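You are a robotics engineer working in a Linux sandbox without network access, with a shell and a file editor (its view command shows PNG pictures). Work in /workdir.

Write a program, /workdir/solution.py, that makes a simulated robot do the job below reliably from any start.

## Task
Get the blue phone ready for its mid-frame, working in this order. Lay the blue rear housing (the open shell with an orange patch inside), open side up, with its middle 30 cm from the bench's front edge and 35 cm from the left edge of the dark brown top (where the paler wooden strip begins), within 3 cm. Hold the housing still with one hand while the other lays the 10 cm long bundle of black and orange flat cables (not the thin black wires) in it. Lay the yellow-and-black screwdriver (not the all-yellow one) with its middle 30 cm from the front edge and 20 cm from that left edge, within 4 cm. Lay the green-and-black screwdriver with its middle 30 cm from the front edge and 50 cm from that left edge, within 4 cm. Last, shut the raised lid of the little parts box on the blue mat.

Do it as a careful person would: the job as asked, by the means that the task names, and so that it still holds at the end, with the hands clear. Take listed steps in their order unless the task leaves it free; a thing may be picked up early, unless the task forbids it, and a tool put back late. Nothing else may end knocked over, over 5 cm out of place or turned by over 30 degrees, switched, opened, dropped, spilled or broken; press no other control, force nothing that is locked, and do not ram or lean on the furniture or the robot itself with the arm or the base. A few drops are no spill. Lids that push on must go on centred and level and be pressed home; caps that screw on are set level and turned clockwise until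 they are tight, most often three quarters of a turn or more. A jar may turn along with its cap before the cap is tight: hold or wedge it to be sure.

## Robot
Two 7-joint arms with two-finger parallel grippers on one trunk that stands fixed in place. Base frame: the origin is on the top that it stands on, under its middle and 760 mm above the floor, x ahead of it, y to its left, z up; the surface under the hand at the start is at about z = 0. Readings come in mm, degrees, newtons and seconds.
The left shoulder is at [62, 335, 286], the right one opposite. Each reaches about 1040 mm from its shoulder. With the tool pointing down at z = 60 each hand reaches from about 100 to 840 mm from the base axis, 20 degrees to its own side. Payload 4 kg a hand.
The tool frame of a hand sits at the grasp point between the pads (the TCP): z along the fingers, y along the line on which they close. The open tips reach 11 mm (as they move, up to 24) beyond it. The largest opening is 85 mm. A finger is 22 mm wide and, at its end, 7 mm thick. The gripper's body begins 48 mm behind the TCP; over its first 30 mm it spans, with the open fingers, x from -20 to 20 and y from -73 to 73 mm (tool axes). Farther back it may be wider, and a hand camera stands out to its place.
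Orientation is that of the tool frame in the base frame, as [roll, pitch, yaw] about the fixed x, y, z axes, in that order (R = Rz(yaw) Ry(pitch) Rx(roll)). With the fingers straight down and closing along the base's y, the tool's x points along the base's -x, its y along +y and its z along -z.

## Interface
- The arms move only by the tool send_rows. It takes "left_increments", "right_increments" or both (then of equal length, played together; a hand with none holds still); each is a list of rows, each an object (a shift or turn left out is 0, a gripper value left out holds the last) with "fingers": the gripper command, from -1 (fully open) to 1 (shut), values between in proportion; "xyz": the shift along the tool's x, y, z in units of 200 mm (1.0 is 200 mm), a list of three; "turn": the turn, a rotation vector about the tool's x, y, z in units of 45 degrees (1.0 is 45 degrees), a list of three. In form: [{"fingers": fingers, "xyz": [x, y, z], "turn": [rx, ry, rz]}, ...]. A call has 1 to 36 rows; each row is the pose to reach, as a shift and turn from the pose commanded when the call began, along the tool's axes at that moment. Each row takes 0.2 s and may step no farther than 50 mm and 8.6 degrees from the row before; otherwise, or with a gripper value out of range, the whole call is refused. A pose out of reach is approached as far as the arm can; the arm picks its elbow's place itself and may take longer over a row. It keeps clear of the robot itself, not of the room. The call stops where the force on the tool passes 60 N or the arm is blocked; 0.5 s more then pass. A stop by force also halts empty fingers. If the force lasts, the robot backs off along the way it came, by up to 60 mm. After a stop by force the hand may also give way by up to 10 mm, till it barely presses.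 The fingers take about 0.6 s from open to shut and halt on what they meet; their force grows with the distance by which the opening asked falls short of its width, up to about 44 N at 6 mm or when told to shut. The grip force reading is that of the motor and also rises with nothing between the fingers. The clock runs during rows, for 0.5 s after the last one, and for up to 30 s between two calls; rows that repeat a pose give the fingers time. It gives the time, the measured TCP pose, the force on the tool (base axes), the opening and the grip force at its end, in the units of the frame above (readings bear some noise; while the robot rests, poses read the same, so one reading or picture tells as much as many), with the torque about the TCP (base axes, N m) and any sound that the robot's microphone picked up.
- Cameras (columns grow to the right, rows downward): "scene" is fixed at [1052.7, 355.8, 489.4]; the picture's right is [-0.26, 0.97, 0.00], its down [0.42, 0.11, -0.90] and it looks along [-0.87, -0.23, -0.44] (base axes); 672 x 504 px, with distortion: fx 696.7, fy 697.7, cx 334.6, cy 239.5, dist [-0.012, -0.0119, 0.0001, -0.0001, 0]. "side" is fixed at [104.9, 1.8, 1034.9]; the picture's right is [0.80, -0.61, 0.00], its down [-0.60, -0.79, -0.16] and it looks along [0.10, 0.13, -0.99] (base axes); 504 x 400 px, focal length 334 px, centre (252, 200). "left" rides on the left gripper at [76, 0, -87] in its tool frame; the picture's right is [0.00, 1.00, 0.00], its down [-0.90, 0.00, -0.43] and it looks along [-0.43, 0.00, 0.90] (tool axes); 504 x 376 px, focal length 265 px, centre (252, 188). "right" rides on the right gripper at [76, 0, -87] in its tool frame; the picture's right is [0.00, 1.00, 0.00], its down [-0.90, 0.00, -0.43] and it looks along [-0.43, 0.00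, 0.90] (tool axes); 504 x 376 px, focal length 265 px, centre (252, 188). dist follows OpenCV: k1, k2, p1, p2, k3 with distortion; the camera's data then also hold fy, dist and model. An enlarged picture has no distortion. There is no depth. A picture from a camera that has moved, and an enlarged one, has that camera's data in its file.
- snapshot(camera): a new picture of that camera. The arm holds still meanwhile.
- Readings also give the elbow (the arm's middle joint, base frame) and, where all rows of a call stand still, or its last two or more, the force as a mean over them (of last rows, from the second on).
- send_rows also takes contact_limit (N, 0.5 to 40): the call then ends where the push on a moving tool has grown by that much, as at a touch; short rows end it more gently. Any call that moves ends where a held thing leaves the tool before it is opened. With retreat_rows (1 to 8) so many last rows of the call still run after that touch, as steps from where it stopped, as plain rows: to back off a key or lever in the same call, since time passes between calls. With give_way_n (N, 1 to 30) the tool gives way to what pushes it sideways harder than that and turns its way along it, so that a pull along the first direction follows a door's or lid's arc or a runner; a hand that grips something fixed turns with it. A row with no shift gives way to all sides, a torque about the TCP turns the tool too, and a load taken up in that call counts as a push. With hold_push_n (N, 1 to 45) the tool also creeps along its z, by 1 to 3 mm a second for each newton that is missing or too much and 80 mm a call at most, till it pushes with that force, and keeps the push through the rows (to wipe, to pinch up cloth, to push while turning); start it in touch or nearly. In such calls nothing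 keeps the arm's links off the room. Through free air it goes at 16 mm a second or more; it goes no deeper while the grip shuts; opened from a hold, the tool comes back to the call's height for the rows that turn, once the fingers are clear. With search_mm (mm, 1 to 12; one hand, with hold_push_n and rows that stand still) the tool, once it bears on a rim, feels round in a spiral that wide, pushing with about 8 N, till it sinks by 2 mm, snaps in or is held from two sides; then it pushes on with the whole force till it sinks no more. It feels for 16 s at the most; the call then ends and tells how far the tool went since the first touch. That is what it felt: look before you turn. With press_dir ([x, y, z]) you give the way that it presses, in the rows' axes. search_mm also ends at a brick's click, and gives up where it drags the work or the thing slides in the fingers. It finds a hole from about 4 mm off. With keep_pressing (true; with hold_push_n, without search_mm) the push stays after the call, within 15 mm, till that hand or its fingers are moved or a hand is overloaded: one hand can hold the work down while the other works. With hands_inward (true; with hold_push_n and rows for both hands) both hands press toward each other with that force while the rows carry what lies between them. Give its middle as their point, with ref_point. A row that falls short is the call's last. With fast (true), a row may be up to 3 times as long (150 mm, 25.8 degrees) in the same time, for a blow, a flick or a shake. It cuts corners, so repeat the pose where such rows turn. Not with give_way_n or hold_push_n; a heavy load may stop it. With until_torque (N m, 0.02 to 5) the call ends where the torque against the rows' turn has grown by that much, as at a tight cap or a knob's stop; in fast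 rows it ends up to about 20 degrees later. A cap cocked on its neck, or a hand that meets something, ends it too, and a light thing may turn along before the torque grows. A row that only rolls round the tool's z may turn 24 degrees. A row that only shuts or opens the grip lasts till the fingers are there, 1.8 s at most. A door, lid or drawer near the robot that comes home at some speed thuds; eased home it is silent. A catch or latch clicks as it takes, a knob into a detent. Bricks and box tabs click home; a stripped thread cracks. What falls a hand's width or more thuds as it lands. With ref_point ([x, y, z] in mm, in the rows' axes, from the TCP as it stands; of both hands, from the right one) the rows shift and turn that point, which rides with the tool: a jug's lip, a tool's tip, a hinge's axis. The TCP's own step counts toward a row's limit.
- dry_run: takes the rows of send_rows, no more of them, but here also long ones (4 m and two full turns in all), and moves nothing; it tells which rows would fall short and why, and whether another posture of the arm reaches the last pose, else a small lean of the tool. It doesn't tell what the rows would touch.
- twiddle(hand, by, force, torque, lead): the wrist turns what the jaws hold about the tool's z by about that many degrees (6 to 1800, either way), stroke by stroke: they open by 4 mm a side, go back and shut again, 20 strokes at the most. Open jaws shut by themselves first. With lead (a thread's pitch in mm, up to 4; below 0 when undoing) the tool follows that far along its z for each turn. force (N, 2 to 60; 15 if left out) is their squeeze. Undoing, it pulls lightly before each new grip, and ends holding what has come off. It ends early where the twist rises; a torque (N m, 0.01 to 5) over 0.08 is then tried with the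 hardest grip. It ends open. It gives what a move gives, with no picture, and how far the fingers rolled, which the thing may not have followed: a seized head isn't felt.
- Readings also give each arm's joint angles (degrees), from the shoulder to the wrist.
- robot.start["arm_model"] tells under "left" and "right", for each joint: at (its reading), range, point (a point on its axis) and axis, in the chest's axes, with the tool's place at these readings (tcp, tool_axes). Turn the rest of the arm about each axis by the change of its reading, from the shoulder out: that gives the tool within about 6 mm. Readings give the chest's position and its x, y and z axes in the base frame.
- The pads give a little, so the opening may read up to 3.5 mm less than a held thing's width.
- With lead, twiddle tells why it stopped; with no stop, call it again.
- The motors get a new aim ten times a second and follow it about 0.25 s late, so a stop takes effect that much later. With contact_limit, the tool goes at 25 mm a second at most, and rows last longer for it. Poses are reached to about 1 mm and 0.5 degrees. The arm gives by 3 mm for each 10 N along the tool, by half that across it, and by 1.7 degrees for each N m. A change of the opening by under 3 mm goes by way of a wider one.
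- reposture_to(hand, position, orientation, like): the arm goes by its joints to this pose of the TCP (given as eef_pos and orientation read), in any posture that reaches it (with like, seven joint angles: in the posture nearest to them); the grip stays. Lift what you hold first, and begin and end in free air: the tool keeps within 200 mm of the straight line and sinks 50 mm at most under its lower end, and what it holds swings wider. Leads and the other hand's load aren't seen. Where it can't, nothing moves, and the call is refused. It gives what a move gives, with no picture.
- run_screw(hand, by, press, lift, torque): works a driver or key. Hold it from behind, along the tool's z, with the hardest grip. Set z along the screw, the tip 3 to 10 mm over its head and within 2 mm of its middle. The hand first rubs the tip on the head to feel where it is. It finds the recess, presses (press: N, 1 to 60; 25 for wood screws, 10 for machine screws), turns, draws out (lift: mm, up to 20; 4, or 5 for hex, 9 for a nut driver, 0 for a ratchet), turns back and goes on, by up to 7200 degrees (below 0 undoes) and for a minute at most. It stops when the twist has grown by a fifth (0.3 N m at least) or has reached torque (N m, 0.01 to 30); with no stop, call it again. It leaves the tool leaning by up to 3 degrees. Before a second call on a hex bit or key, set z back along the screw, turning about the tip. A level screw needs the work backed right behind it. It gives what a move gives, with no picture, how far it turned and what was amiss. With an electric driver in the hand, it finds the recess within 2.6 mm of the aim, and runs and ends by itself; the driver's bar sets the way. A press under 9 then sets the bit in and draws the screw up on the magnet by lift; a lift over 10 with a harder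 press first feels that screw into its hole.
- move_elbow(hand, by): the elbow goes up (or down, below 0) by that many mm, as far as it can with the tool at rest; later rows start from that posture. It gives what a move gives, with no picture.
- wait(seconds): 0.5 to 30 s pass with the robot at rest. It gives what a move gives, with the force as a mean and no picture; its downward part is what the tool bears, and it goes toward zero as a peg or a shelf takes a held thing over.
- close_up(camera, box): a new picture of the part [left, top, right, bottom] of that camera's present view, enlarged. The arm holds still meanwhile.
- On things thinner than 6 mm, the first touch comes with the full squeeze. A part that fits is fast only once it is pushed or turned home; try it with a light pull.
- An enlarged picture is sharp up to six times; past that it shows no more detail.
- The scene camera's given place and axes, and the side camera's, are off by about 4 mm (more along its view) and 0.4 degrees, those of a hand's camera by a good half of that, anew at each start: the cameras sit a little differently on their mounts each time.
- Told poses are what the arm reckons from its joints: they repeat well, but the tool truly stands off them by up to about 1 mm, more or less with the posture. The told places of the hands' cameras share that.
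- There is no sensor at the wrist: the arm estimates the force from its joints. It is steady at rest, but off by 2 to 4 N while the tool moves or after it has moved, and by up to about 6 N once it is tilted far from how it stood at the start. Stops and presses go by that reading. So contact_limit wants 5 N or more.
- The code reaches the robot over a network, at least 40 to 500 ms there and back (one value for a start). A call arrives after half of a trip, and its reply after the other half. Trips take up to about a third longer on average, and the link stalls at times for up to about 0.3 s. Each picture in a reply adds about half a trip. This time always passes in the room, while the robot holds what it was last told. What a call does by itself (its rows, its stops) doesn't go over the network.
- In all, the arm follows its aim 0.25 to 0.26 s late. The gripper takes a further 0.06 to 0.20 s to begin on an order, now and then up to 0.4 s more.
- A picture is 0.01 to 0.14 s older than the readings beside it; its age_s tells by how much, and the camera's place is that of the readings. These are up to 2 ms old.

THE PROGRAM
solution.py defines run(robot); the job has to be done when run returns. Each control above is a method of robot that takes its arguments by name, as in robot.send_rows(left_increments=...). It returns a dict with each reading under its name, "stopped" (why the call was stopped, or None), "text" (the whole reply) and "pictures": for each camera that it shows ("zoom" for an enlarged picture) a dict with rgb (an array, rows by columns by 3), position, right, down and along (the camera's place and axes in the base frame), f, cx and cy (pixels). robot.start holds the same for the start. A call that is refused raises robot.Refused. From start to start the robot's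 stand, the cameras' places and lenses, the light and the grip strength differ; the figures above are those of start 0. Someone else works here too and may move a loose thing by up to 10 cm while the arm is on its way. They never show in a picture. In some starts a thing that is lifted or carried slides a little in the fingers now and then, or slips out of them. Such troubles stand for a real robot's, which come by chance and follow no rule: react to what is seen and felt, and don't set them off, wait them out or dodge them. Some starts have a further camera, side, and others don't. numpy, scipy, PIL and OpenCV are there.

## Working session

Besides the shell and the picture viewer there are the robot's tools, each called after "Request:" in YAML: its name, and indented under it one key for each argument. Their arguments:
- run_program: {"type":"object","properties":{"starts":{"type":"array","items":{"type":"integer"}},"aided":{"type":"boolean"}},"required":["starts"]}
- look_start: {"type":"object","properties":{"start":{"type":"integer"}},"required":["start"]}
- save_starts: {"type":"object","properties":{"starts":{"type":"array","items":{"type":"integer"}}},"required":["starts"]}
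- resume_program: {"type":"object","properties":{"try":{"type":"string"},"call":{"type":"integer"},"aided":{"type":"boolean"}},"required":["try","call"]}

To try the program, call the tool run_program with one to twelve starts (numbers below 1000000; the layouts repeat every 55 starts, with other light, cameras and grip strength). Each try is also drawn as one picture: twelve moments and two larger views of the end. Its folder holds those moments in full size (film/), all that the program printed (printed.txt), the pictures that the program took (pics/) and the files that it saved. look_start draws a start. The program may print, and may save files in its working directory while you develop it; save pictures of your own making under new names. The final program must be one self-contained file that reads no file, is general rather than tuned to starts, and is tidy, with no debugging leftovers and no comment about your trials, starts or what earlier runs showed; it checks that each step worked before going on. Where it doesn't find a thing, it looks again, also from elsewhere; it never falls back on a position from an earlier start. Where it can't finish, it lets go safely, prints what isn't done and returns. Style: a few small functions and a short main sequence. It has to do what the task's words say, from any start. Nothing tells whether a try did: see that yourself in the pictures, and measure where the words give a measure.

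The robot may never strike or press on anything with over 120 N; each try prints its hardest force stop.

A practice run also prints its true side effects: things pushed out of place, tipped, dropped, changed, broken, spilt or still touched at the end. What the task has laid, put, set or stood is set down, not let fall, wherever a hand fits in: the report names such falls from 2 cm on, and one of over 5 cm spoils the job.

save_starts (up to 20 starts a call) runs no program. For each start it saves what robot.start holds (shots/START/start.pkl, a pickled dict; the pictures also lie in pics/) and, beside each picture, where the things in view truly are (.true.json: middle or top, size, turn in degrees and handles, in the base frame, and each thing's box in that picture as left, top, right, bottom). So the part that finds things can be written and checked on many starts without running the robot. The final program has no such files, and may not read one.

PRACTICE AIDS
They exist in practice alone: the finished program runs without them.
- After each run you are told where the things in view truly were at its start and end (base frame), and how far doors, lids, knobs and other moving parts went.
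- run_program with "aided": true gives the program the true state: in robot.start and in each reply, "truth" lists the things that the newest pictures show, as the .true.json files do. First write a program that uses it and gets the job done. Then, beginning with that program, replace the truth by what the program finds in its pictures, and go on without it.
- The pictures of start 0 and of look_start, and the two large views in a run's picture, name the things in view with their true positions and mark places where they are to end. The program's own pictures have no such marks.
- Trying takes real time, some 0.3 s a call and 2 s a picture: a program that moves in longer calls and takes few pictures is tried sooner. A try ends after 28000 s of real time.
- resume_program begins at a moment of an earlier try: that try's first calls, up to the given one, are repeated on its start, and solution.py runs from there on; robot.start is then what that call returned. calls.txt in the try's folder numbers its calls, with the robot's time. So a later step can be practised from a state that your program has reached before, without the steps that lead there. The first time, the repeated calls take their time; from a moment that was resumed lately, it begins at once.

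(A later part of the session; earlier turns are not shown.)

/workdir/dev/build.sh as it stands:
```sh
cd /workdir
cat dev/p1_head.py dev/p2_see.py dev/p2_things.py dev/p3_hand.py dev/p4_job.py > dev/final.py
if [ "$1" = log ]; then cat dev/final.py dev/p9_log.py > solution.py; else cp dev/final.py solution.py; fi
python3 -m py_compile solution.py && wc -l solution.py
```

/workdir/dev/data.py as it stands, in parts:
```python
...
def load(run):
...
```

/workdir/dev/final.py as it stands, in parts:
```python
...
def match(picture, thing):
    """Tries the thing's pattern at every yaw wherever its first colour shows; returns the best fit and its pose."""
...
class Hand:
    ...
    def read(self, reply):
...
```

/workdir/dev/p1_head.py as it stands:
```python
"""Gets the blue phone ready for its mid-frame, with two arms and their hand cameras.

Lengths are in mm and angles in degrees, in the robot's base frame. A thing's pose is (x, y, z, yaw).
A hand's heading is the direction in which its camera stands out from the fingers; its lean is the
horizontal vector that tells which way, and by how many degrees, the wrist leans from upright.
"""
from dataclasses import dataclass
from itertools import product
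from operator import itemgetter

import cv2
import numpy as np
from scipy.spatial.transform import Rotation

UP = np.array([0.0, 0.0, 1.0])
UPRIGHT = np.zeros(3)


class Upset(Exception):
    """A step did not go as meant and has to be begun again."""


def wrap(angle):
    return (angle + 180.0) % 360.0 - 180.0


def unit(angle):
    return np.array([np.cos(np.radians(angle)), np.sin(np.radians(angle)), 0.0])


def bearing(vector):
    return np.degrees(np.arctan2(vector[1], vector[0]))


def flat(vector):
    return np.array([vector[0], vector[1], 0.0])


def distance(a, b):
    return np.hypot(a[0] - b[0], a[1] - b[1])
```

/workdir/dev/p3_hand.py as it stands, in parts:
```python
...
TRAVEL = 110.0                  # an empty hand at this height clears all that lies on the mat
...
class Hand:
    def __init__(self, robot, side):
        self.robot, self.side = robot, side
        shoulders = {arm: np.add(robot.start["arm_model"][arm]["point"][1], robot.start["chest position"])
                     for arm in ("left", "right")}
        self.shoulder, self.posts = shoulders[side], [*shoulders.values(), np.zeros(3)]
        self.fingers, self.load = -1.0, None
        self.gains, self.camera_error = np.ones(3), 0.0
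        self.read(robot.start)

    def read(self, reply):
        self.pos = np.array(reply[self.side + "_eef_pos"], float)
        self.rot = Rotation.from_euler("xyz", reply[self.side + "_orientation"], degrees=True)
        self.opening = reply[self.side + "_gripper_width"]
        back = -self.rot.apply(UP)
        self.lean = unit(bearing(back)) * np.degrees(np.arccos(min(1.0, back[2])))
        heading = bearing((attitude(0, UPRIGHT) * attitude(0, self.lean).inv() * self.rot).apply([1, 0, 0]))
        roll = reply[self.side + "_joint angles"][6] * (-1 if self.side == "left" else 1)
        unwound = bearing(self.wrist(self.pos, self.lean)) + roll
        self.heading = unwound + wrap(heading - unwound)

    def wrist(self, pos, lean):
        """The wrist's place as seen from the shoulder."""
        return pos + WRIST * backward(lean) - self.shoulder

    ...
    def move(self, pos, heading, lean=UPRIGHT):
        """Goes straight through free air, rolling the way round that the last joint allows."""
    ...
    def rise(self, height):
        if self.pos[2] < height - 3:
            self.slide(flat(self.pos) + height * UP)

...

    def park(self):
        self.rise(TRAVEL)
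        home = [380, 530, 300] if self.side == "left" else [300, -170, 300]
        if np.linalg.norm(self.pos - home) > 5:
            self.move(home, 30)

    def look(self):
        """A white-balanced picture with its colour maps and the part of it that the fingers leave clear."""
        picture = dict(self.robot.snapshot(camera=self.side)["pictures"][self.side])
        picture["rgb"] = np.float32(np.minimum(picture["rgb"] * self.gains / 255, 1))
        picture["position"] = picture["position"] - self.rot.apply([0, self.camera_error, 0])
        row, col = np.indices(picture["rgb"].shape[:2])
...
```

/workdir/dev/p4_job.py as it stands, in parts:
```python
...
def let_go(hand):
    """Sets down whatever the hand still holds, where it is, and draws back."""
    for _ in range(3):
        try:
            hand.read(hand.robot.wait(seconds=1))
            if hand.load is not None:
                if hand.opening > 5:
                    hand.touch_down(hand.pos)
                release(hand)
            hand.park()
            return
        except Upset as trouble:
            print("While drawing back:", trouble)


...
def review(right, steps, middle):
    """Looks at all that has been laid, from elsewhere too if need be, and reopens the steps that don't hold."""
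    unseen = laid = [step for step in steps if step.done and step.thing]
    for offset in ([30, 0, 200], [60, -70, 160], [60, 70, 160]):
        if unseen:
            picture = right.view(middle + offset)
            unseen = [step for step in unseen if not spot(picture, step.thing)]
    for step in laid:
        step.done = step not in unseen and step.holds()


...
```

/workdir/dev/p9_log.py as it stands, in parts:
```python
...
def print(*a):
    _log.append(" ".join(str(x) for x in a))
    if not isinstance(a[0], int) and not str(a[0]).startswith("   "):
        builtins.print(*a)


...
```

```bash
cd /workdir; grep -v snapshot runs/013_start16/log.txt | cut -c1-330 | sed -n '44,80p'; cat > dev/sumlog.py <<'E'
import sys,re,glob
for f in sorted(x for p in sys.argv[1:] for x in glob.glob(p+'/log.txt')):
    L=open(f).read().split('\n'); sc={}
    for l in L:
        m=re.match(r'\s+match (\S+)(?: b)? ?\S* (\d\.\d\d)',l)
        if m: sc.setdefault(m[1],[]).append(float(m[2]))
    print(f[5:-8],' '.join(f'{k[:4]} {min(v):.2f}/{len(v)}' for k,v in sc.items()),'| troubles',sum(l.startswith('Trouble') for l in L),'|',L[-2][:40])
E
python3 dev/sumlog.py 'runs/01[23]*'
```

```text
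42 92s L [562.6, 174.6, 59.5] [-180, 0, -87] F [-1, -1, -1] w 44.4 q [162, -63, 115, 90, 61, 68, 26]
      match cable b 0.84  [570. 174.  93.] err 2.3 -1.9 0.0
44 97s L [561.6, 173.4, 28.2] [180, 0, -87] F [-1, 0, 0] w 44.4 q [163, -66, 117, 91, 64, 65, 25] touch
45 98s L [564.2, 174.8, 31.6] [-180, 0, -87] F [1, 0, -1] w 44.4 q [162, -66, 117, 90, 63, 66, 25]
46 100s L [563.6, 174.3, 32.0] [-180, 0, -87] F [-1, -1, 0] w 26.4 q [163, -66, 116, 91, 63, 66, 25]
47 101s L [564.2, 174.1, 67.3] [-180, 0, -87] F [1, 1, -1] w 26.4 q [162, -63, 114, 89, 61, 69, 27]
48 104s L [363.9, 207.9, 66.9] [-180, 0, -125] F [1, -1, -1] w 26.4 q [152, -55, 103, 129, 68, 60, 35]
49 110s R [381.1, -92.1, 199.9] [-169, -28, 142] F [-1, 2, 1] w 85.2 q [16, 36, -11, 86, -13, 82, 123]
50 113s R [238.1, 47.3, 89.6] [180, -55, 166] F [-3, 1, 1] w 85.2 q [22, 59, -24, 89, -24, 71, 139]
      truth flex cable bundle [367.0, 202.0, 47.0] 54.0 10
      match housing 0.88  [195.  59. 346.] err 5.5 -0.4 0.5
52 115s R [245.5, 46.2, 44.8] [-180, -55, 165] F [-3, 1, 1] w 85.2 q [23, 64, -22, 87, -24, 69, 142]
      match housing 0.88  [196.  59. -16.] err 6.2 -0.3 -0.5
54 121s R [246.5, 45.8, 15.3] [180, -55, 165] F [-4, 3, 2] w 85.2 q [23, 67, -22, 86, -23, 67, 143] touch
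55 122s R [246.6, 45.7, 18.4] [180, -55, 165] F [-3, 2, 0] w 85.2 q [23, 67, -22, 86, -23, 67, 143]
56 123s R [246.6, 45.7, 18.3] [180, -55, 165] F [-4, 2, 0] w 74.8 q [23, 67, -22, 86, -23, 67, 143]
57 127s L [213.7, 158.4, 67.5] [176, -3, -174] F [0, 2, -1] w 26.4 q [174, -57, 96, 141, 66, 62, 49]
58 128s R [246.6, 45.7, 18.3] [180, -55, 165] F [-4, 2, 0] w 74.8 q [23, 67, -22, 86, -23, 67, 143]
59 129s L [213.2, 149.2, 67.7] [176, -3, -176] F [-1, 0, -2] w 26.4 q [176, -56, 97, 140, 66, 61, 49] left hand out of reach, approached as far as the arm can: row 1 (row 1: joint 1 at its end (1 is at the shoulder); short by 8.0 mm and 2.0 degrees)
Trouble: the left hand can't reach [190.  68.  68.]
60 130s R [246.6, 45.7, 18.3] [180, -55, 165] F [-4, 2, -1] w 74.8 q [23, 67, -22, 86, -23, 67, 143]
61 132s L [214.2, 148.6, 63.9] [177, -3, -176] F [-1, 0, -2] w 26.4 q [175, -58, 96, 140, 68, 63, 48] left hand out of reach, approached as far as the arm can: row 3 (row 3: joint 1 at its end (1 is at the shoulder); short by 4.0 mm and 0.0 degrees)
While drawing back: the left hand felt nothing under it
62 134s R [246.6, 45.7, 18.3] [180, -55, 165] F [-4, 1, 0] w 74.8 q [23, 67, -22, 86, -23, 67, 143]
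63 135s L [215.7, 149.2, 60.9] [177, -3, -175] F [-1, 0, -2] w 26.0 q [175, -59, 96, 141, 69, 63, 46] left hand out of reach, approached as far as the arm can: row 3 (row 3: joint 1 at its end (1 is at the shoulder); short by 5.0 mm and 0.0 degrees)
While drawing back: the left hand felt nothing under it
64 136s R [246.6, 45.7, 18.3] [180, -55, 165] F [-4, 1, 0] w 74.8 q [23, 67, -22, 86, -23, 67, 143]
65 138s L [216.6, 148.7, 57.0] [177, -3, -175] F [0, 1, -2] w 26.0 q [176, -60, 96, 141, 70, 64, 46] left hand out of reach, approached as far as the arm can: row 3 (row 3: joint 1 at its end (1 is at the shoulder); short by 4.0 mm and 0.0 degrees)
While drawing back: the left hand felt nothing under it
66 140s R [246.6, 45.7, 18.3] [180, -55, 165] F [-4, 1, -1] w 74.8 q [23, 67, -22, 86, -23, 67, 143]
67 141s R [246.7, 45.7, 18.3] [180, -55, 165] F [-4, 1, -1] w 74.8 q [23, 67, -22, 86, -22, 67, 142] touch
68 143s R [246.7, 45.7, 18.3] [180, -55, 165] F [-4, 1, -1] w 85.2 q [23, 67, -22, 86, -22, 67, 142]
69 145s R [246.5, 45.8, 109.9] [-180, -55, 165] F [-2, 1, 0] w 85.2 q [22, 57, -24, 88, -24, 74, 138]
70 151s R [288.0, -119.2, 256.3] [-168, 3, 62] F [-1, 2, -1] w 85.2 q [38, 10, 5, 107, -10, 72, 33]
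71 154s R [300.0, -170.6, 300.4] [-180, 0, 30] F [0, 2, 0] w 85.2 q [39, -2, 6, 110, 0, 72, -3]
72 156s R [227.2, 25.7, 213.9] [180, 0, 5] F [0, 1, 0] w 85.2 q [63, 17, -2, 104, 1, 59, -61] right hand out of reach, approached as far as the arm can: row 8 (row 8: the arm would meet the other arm; short by 11.0 mm and 1.0 degrees)
Trouble: the right hand can't reach [215.  61. 200.]
012_start2 hous 0.80/10 cabl 0.33/8 yell 0.86/6 gree 0.77/5 rais 0.77/3 | troubles 0 | The job is done.
012_start3 hous 0.69/10 cabl 0.79/7 yell 0.88/6 gree 0.78/7 rais 0.80/3 | troubles 0 | The job is done.
012_start4 hous 0.82/10 cabl 0.33/8 yell 0.85/6 gree 0.75/6 rais 0.76/4 | troubles 0 | The job is done.
013_start10 hous 0.83/10 cabl 0.32/8 yell 0.86/6 gree 0.75/7 rais 0.76/4 | troubles 0 | The job is done.
013_start12 hous 0.77/10 cabl 0.82/7 yell 0.87/6 gree 0.80/5 rais 0.80/3 | troubles 0 | The job is done.
013_start13 hous 0.80/10 cabl 0.32/8 yell 0.84/6 gree 0.74/5 rais 0.75/4 | troubles 0 | The job is done.
013_start14 hous 0.80/10 cabl 0.34/8 yell 0.85/6 gree 0.77/7 rais 0.77/3 | troubles 0 | The job is done.
013_start15 hous 0.82/10 cabl 0.34/8 yell 0.87/6 gree 0.74/7 rais 0.76/4 | troubles 0 | The job is done.
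013_start16 hous 0.81/6 cabl 0.35/4 | troubles 29 | Not done: lay the cable bundle in the ho
013_start17 hous 0.78/10 cabl 0.33/8 yell 0.87/6 gree 0.78/7 rais 0.77/3 | troubles 0 | The job is done.
013_start18 hous 0.82/10 cabl 0.34/8 yell 0.86/6 gree 0.75/5 rais 0.77/3 | troubles 0 | The job is done.
013_start7 hous 0.82/10 cabl 0.34/8 yell 0.83/6 gree 0.73/7 rais 0.76/4 | troubles 0 | The job is done.
013_start9 hous 0.79/10 cabl 0.85/7 yell 0.86/6 gree 0.79/5 rais 0.80/3 | troubles 0 | The job is done.
```

```bash
cd /workdir; grep -v snapshot runs/013_start16/log.txt | grep " L " | cut -c1-200 | sed -n '1,12p'; python3 - <<'E'
import pickle,glob,numpy as np
for f in sorted(glob.glob('shots/*/start.pkl'),key=lambda f:int(f.split('/')[1])):
    s=pickle.load(open(f,'rb'))
    print(f.split('/')[1], np.round(s['left_eef_pos']).astype(int), np.round(s['left_joint angles']).astype(int), np.round(s['left_elbow']).astype(int), '|', np.round(s['right_eef_pos']).astype(int), np.round(s['right_joint angles']).astype(int))
print(s['arm_model']['left']['range'],s['arm_model']['right']['range'])
E
cat dev/kin.py
```

```text
1 1s L [461.8, 287.6, 270.2] [-180, 0, -180] F [0, 0, 0] w 85.2 q [135, -51, 79, 97, 50, 94, 123]
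2 8s L [404.7, 456.7, 291.5] [180, 0, -34] F [0, -1, 0] w 85.2 q [100, -23, 102, 100, 23, 76, 30]
3 11s L [379.5, 529.7, 299.5] [180, 0, 30] F [1, -1, 0] w 85.2 q [97, -16, 119, 98, 14, 74, -11]
4 13s L [379.5, 529.5, 299.5] [180, 0, 30] F [1, 0, -1] w 0.0 q [97, -16, 119, 98, 14, 74, -11]
14 33s L [300.2, 470.6, 269.8] [180, 10, 10] F [0, 0, -2] w 0.0 q [91, -11, 112, 110, 12, 76, 7]
15 35s L [300.1, 470.4, 269.7] [-180, 10, 10] F [0, 0, -2] w 85.2 q [93, -10, 114, 110, 12, 76, 7]
17 38s L [380.1, 530.0, 301.1] [-180, 0, 30] F [-2, 0, -2] w 85.2 q [98, -16, 119, 98, 15, 75, -12]
35 81s L [420.1, 189.9, 229.8] [-180, 0, 0] F [0, 0, -1] w 85.2 q [153, -25, 117, 105, 25, 65, -45]
37 83s L [519.6, 189.8, 229.7] [-180, 0, 0] F [0, 0, -2] w 85.2 q [161, -37, 123, 87, 32, 73, -42]
39 88s L [562.3, 170.2, 110.5] [180, 0, -85] F [0, 0, 0] w 85.2 q [162, -59, 112, 87, 56, 73, 28]
41 90s L [562.5, 174.6, 59.3] [-180, 0, -87] F [-1, -1, -1] w 85.2 q [162, -63, 115, 90, 61, 68, 26]
42 92s L [562.6, 174.6, 59.5] [-180, 0, -87] F [-1, -1, -1] w 44.4 q [162, -63, 115, 90, 61, 68, 26]
0 [478 406 245] [  27   25   54   96  -21   70 -148] [225 256 666] | [458 -46 255] [ 25  28 -16  81   8  73 138]
1 [511 362 248] [  23   26   41   90  -17   71 -159] [233 264 664] | [451 -95 270] [ 11  25 -30  85  13  73 138]
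2 [524 466 272] [  12   30   47   81  -22   78 -144] [270 293 648] | [455 -65 268] [ 20  26 -22  82  10  74 138]
3 [528 536 199] [  -3   35   36   83  -21   68 -138] [305 348 627] | [376 -13 290] [ 43  20  -3  85   1  75 134]
4 [488 395 235] [  34   31   66   96  -30   72 -141] [250 212 642] | [455 -68 226] [ 19  28 -23  87  12  67 136]
5 [475 328 251] [-44  35 -72  95  34  76 147] [222 501 634] | [ 446 -110  292] [  8  23 -33  84  12  76 139]
6 [492 423 283] [  31   31   71   89  -30   81 -139] [255 223 643] | [458 -35 216] [ 26  31 -16  84   9  67 136]
7 [518 360 214] [  36   37   67   94  -36   73 -143] [275 184 617] | [372 -56 307] [ 35  16  -8  89   2  76 137]
8 [444 392 272] [  40   22   68  100  -21   73 -147] [189 234 675] | [453 -81 283] [ 14  25 -28  82  12  76 137]
9 [514 549 219] [  -7   32   32   83  -18   70 -139] [287 362 639] | [376  13 232] [ 45  25  -3  89   1  66 132]
10 [488 406 225] [  30   30   61   97  -28   70 -142] [253 230 646] | [375 -32 280] [ 39  19  -6  89   2  72 134]
11 [524 412 281] [  20   28   49   83  -21   79 -151] [252 267 655] | [459 -26 235] [ 29  30 -13  80   7  70 137]
12 [501 561 210] [ -10   32   29   85  -16   67 -139] [280 374 642] | [459 -20 236] [ 31  30 -11  79   6  71 137]
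13 [482 384 292] [  39   29   73   90  -28   81 -144] [228 206 652] | [456 -54 234] [ 22  29 -19  84  10  69 137]
14 [456 296 244] [-43  37 -78  98  38  76 137] [235 507 625] | [449 -99 248] [ 11  26 -29  89  13  69 138]
15 [465 390 239] [  36   26   65  100  -26   70 -144] [222 224 660] | [456 -67 262] [ 19  26 -22  83  10  73 138]
16 [462 287 244] [135 -53  81 100  52  91 121] [303 558 543] | [536 -91 254] [ 12  36 -27  71  16  77 142]
17 [464 356 235] [  42   27   67  101  -27   69 -148] [213 205 658] | [ 447 -107  256] [  9  24 -31  89  13  70 138]
18 [515 357 208] [-43  44 -71  92  43  76 146] [266 534 591] | [459 -33 210] [ 27  31 -15  84   9  66 136]
19 [470 414 209] [  29   29   60  102  -28   66 -140] [248 236 651] | [ 446 -110  274] [  6  24 -34  87  14  74 138]
20 [491 390 302] [  35   28   68   87  -26   82 -146] [229 221 656] | [ 448 -104  280] [ 10  24 -31  85  12  74 139]
21 [579 490 200] [   9   43   50   76  -32   76 -138] [347 293 592] | [459 -33 204] [ 26  32 -17  84  10  65 135]
22 [474 371 300] [  43   27   74   91  -26   82 -146] [213 203 657] | [ 447 -110  237] [  9  25 -30  91  13  67 138]
23 [530 388 277] [  28   32   60   83  -28   81 -148] [264 229 640] | [ 446 -112  242] [  9  25 -30  91  13  68 138]
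24 [443 316 266] [  56   25   77  102  -26   74 -153] [171 183 664] | [459 -32 213] [ 27  31 -16  84   9  66 136]
25 [443 316 276] [-50  36 -85  97  37  81 139] [210 523 629] | [457 -48 213] [ 25  30 -16  86   8  66 138]
26 [461 424 233] [  17   21   42  100  -15   65 -151] [210 291 677] | [450 -92 246] [ 12  26 -29  88  13  69 137]
27 [458 375 279] [  42   24   70   97  -23   76 -148] [197 219 668] | [374 -39 283] [ 37  18  -8  90   3  72 135]
28 [554 454 208] [   5   34   33   83  -19   69 -150] [297 315 633] | [451 -88 272] [ 13  25 -28  84  12  74 138]
29 [505 397 251] [  19   25   40   91  -17   70 -155] [232 279 666] | [457 -51 258] [ 22  28 -20  81  10  73 137]
30 [501 377 212] [  34   34   64   97  -32   70 -143] [263 204 633] | [454 -74 293] [ 20  24 -20  80   8  77 140]
31 [521 349 198] [-37  39 -57  92  34  69 152] [263 491 617] | [375 -34 302] [ 39  18  -6  86   2  76 135]
32 [439 320 282] [-51  37 -87  97  37  83 139] [206 529 627] | [456 -62 267] [ 20  27 -22  81  10  74 138]
33 [432 330 292] [123 -44  79 100  43  91 132] [224 566 594] | [451 -88 245] [ 14  26 -26  88  12  69 138]
34 [559 399 229] [  25   39   59   82  -33   77 -144] [306 226 611] | [450 -97 293] [  9  24 -33  83  13  77 138]
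35 [460 289 206] [-38  35 -68 102  36  67 139] [243 484 633] | [458 -30 245] [ 30  29 -11  80   6  72 138]
36 [501 322 257] [-38  35 -66  89  33  77 149] [241 485 633] | [452 -83 253] [ 39  24  10  87  -4  70 152]
37 [469 431 261] [  31   28   69   95  -27   75 -138] [241 231 653] | [458 -36 264] [ 29  28 -12  78   6  74 139]
38 [478 406 264] [  36   31   73   94  -30   77 -139] [243 209 645] | [535 -93 216] [  8  38 -33  75  21  72 138]
39 [510 394 236] [  34   36   70   92  -35   77 -139] [276 198 622] | [ 445 -116  289] [  6  22 -33  86  12  75 139]
[[-175.0, 175.0], [-126.0, 126.0], [-175.0, 175.0], [2.0, 145.0], [-175.0, 175.0], [-117.0, 117.0], [-175.0, 175.0]] [[-175.0, 175.0], [-126.0, 126.0], [-175.0, 175.0], [2.0, 145.0], [-175.0, 175.0], [-117.0, 117.0], [-175.0, 175.0]]
import pickle, numpy as np
from scipy.spatial.transform import Rotation as Rot
from scipy.optimize import least_squares
ST=pickle.load(open('/workdir/shots/0/start.pkl','rb'))
CH=np.array(ST['chest position'])
def fk(side,q):
    m=ST['arm_model'][side]
    R=np.eye(3); t=np.zeros(3); pts=[]
    for a,p,q0,qi in zip(m['axis'],m['point'],m['at'],q):
        a=np.array(a);p=np.array(p)
        pts.append(R@p+t+CH)
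        Ri=Rot.from_rotvec(a/np.linalg.norm(a)*np.radians(qi-q0)).as_matrix()
        t=t+R@(p-Ri@p); R=R@Ri
    return R@np.array(m['tcp'])+t+CH, R@np.array(m['tool_axes']).T, np.array(pts)
def att(h,lean=(0,0)):
    return Rot.from_rotvec([-lean[1],lean[0],0],degrees=True)*Rot.from_euler('xz',[180,h],degrees=True)
def ik(side,p,R,q0=None):
    Rm=R.as_matrix()
    if q0 is None:
        sh=np.array([60,330 if side=='left' else -330]); w=np.array(p)-310*Rm[:,2]
        az=np.degrees(np.arctan2(w[1]-sh[1],w[0]-sh[0])); sg=-1 if side=='left' else 1
        h=np.degrees(np.arctan2(Rm[1,0],Rm[0,0]))
        q0=[sg*az,30,0,90,0,60,sg*((h-az+180)%360-180)]
    def res(q):
        a,B,_=fk(side,q)
        return np.r_[a-p,300*Rot.from_matrix(B@Rm.T).as_rotvec(),0.02*q[2]]
    s=least_squares(res,q0)
    return s.x,np.abs(s.fun[:6]).max()
if __name__=='__main__':
    print(fk('left',[38.5, 38.9, 47.5, 84.2, -23.9, 94.5, -168.1])[0],'430.8 229.7 219')
    d=lambda a:np.array([np.cos(np.radians(a)),np.sin(np.radians(a))])
    for G in ([140,110],[190,60],[240,60]):
      for u in (0,-20,-35,-50):
        q,e=ik('right',np.r_[G+70*d(u),20],att(u+180,45*d(u)))
        c=G-20*d(u); r=c-[62,335]; r=r/np.linalg.norm(r)
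        q2,e2=ik('left',np.r_[c,20],att(u+180,r*(9 if G[0]==140 else 0)))
        print(G,u,'hold',q.round(),round(e,1),'lay',q2.round(),round(e2,1))
```

```bash
cd /workdir; for r in 013_start9 013_start7 013_start18; do echo $r; grep -B1 -A0 "match" runs/$r/log.txt | grep match | cut -c13-100 | tr '\n' ';' | sed -e 's/  */ /g'; echo; done
```

```text
013_start9
housing 0.86 [327. 292. 48.] err 2.7 0.6 0.0;housing 0.87 [325. 291. 48.] err 0.3 1.4 0.0;housing 0.83 [326. 289. 46.] err -0.6 -0.9 -2.0;housing 0.87 [147. 107. 345.] err 1.6 0.8 0.0;cable b 0.89 [516. 222. 93.] err 0.0 1.9 0.0;cable b 0.89 [518. 225. 92.] err 2.8 0.1 -0.5;cable b 0.86 [517. 226. 94.] err 3.9 0.5 1.0;housing 0.92 [145. 107. 345.] err -0.3 -0.2 0.0;housing 0.94 [145. 107. -15.] err 0.4 -0.4 0.0;housing 0.80 [145. 107. 345.] err 1.3 0.9 0.0;cable b 0.85 [130. 114. 344.] err -1.8 0.7 2.0;yellow- 0.89 [372. 167. 204.] err -1.2 -1.3 0.5;yellow- 0.92 [371. 166. 204.] err -0.9 -0.9 0.0;yellow- 0.93 [372. 166. 204.] err -1.3 -1.0 0.0;housing 0.81 [146. 107. 345.] err 1.3 1.3 0.0;cable b 0.86 [130. 115. 345.] err -2.1 1.2 3.0;yellow- 0.86 [152. 253. 166.] err -3.9 -1.8 0.5;green-a 0.90 [376. 122. 355.] err 0.8 1.0 1.0;green-a 0.96 [375. 122. 354.] err 0.2 0.9 0.0;green-a 0.98 [373. 122. 354.] err -1.8 0.6 0.0;housing 0.80 [146. 107. 345.] err 1.9 1.4 0.0;cable b 0.85 [130. 114. 344.] err -1.9 0.9 2.0;yellow- 0.88 [152. 253. 165.] err -4.1 -1.9 0.0;green-a 0.79 LOW [149. -40. 18.] err 4.1 0.6 1.5;raised 0.80 LOW [324. 322. -8.] err -223.2 237.5 -7.5;raised 0.97 [545. 86. -2.] err -2.3 1.4 -1.5;raised 0.98 [545. 85. 0.] err -1.7 0.5 0.0;housing 0.79 [146. 107. 345.] err 1.8 1.3 0.0;cable b 0.85 [130. 115. 344.] err -2.1 1.1 2.5;yellow- 0.88 [151. 253. 165.] err -3.0 -1.9 0.0;green-a 0.79 LOW [149. -40.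 18.] err 4.0 0.6 2.0;
013_start7
housing 0.92 [428. 240. 48.] err 1.1 -1.6 0.0;housing 0.91 [427. 240. 47.] err 0.9 -1.0 -1.0;housing 0.88 [428. 240. 47.] err 0.7 -1.4 -1.0;housing 0.90 [243. 58. 346.] err 2.3 0.1 0.5;cable b 0.34 LOW [459. 78. 186.] err -85.2 163.8 93.0;cable b 0.88 [618. 168. 96.] err -4.0 -0.2 3.0;cable b 0.87 [617. 172. 96.] err -0.2 0.7 3.0;cable b 0.84 [618. 172. 96.] err -0.1 0.0 2.5;housing 0.92 [243. 58. 346.] err 1.9 -0.3 0.5;housing 0.90 [242. 58. 344.] err 1.6 -0.6 -1.0;housing 0.82 [243. 58. 346.] err 2.2 0.0 0.5;cable b 0.85 [233. 61. 344.] err -0.6 0.2 2.5;yellow- 0.90 [472. 116. 203.] err -1.3 -0.5 -1.0;yellow- 0.93 [472. 115. 204.] err -1.3 0.1 0.0;yellow- 0.94 [471. 116. 204.] err -0.7 -0.3 -0.5;housing 0.84 [244. 59. 346.] err 2.8 0.3 0.5;cable b 0.84 [234. 61. 345.] err -0.5 0.3 3.0;yellow- 0.83 [249. 202. 166.] err -3.7 0.4 1.0;green-a 0.90 [478. 71. -5.] err 3.3 0.3 1.0;green-a 0.95 [476. 71. -6.] err 1.4 0.2 0.0;green-a 0.97 [475. 71. -6.] err 0.3 0.2 0.0;housing 0.83 [244. 58. 346.] err 3.1 0.3 0.5;cable b 0.85 [233. 62. 344.] err -0.9 0.7 2.5;yellow- 0.84 [250. 202. 166.] err -4.1 0.2 1.0;green-a 0.73 LOW [ 209. -103. 202.] err -32.8 -1.7 -173.5;green-a 0.85 [241. -93. 10.] err 1.3 -0.6 -4.5;raised 0.76 LOW [485. 279. 38.] err -162.0 243.7 38.0;raised 0.77 LOW [565. 275. 10.] err -82.1 239.6 9.5;raised 0.98 [648. 32. -1.] err 0.7 -2.8 -1.0;raised 0.99 [647. 32. 1.] err -0.3 -3.1 1.0;housing 0.83 [244. 59. 346.] err 2.7 0.3 0.5;cable b 0.84 [233. 62. 345.] err -0.8 0.8 3.0;yellow- 0.85 [250. 201. 166.] err -4.2 0.5 1.5;green-a 0.73 LOW [ 210. -103. 202.] err -31.9 -1.6 -173.5;green-a 0.85 [242. -92. 10.] err 2.0 0.4 -4.5;
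013_start18
housing 0.91 [379. 244. 48.] err 4.7 0.3 -0.5;housing 0.88 [378. 243. 48.] err 3.8 0.6 -0.5;housing 0.84 [377. 240. 46.] err 0.7 -1.0 -2.5;housing 0.90 [197. 68. 344.] err 1.7 3.1 -1.0;cable b 0.34 LOW [409. 81. 185.] err -82.8 163.9 92.0;cable b 0.90 [568. 171. 95.] err -1.3 0.2 2.0;cable b 0.88 [568. 176. 96.] err 3.8 -0.4 2.5;cable b 0.86 [569. 176. 94.] err 3.5 -1.4 1.0;housing 0.95 [197. 65. -16.] err 1.9 0.1 -0.5;housing 0.95 [197. 65. 344.] err 2.1 0.5 -0.5;housing 0.82 [197. 68. 344.] err 1.5 3.1 -0.5;cable b 0.87 [186. 73. 342.] err -1.7 3.7 1.5;yellow- 0.90 [422. 118. 202.] err -2.4 -2.0 -1.5;yellow- 0.92 [422. 117. 204.] err -1.9 -1.6 -0.5;yellow- 0.93 [422. 117. 204.] err -1.9 -1.0 -0.5;housing 0.83 [197. 68. 344.] err 1.5 3.3 -1.0;cable b 0.87 [186. 73. 342.] err -1.5 3.6 1.5;yellow- 0.86 [207. 212. 166.] err -4.8 -4.6 0.0;green-a 0.92 [428. 73. 354.] err 2.5 2.4 0.5;green-a 0.96 [427. 73. 354.] err 1.5 1.7 -0.5;green-a 0.98 [425. 72. 354.] err -0.6 1.2 -0.5;housing 0.84 [197. 68. 344.] err 1.7 3.2 -1.0;cable b 0.87 [186. 73. 342.] err -1.4 3.4 1.5;yellow- 0.86 [206. 212. 166.] err -4.2 -4.4 0.5;green-a 0.75 LOW [198. -81. 18.] err 4.6 3.5 3.5;raised 0.77 LOW [329. -37. -14.] err -267.7 -72.3 -14.5;raised 0.95 [597. 35. -2.] err 0.3 0.4 -1.5;raised 0.98 [597. 35. 0.] err 0.4 0.3 0.5;housing 0.83 [197. 68. 344.] err 1.1 3.3 -1.0;cable b 0.87 [185. 73. 342.] err -1.7 3.3 1.0;yellow- 0.86 [206. 213. 166.] err -4.0 -4.6 0.0;green-a 0.75 LOW [199. -81. 18.] err 6.4 3.5 3.5;
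```

```bash
cd /workdir; python3 - <<'E'
s=open('dev/p3_hand.py').read()
s=s.replace('''        self.shoulder, self.posts = shoulders[side], [*shoulders.values(), np.zeros(3)]
''','''        self.shoulder, self.posts = shoulders[side], [*shoulders.values(), np.zeros(3)]
        self.mirror = -1 if side == "left" else 1
''')
s=s.replace('''        self.opening = reply[self.side + "_gripper_width"]
''','''        self.opening, self.joints = reply[self.side + "_gripper_width"], reply[self.side + "_joint angles"]
''')
s=s.replace('''        roll = reply[self.side + "_joint angles"][6] * (-1 if self.side == "left" else 1)
        unwound = bearing(self.wrist(self.pos, self.lean)) + roll
''','''        unwound = bearing(self.wrist(self.pos, self.lean)) + self.mirror * self.joints[6]
''')
s=s.replace('''    def park(self):
        self.rise(TRAVEL)
        home = [380, 530, 300] if self.side == "left" else [300, -170, 300]
        if np.linalg.norm(self.pos - home) > 5:
            self.move(home, 30)
''','''    def park(self):
        """Goes out of the way, and there untwists the upper arm so that no joint is left near its end."""
        self.rise(TRAVEL)
        home = [380, 530, 300] if self.side == "left" else [300, -170, 300]
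        if np.linalg.norm(self.pos - home) > 5:
            self.move(home, 30)
        if abs(self.joints[2]) > 30:
            with suppress(self.robot.Refused):
                self.read(self.robot.reposture_to(hand=self.side, position=home, orientation=[180, 0, 30],
                                                  like=[33 * self.mirror, 5, 0, 105, 0, 75, 0]))
''')
open('dev/p3_hand.py','w').write(s)
s=open('dev/p1_head.py').read()
s=s.replace('from dataclasses','from contextlib import suppress\nfrom dataclasses')
open('dev/p1_head.py','w').write(s)
s=open('dev/p4_job.py').read()
s=s.replace('''    for _ in range(3):
        try:
            hand.read(hand.robot.wait(seconds=1))
            if hand.load is not None:
                if hand.opening > 5:
''','''    for gently in (True, True, False):
        try:
            hand.read(hand.robot.wait(seconds=1))
            if hand.load is not None:
                if gently and hand.opening > 5:
''')
s=s.replace('([30, 0, 200], [60, -70, 160], [60, 70, 160])','([10, 0, 200], [60, -70, 160], [60, 70, 160])')
open('dev/p4_job.py','w').write(s)
E
sh dev/build.sh log
```

```text
781 solution.py
```

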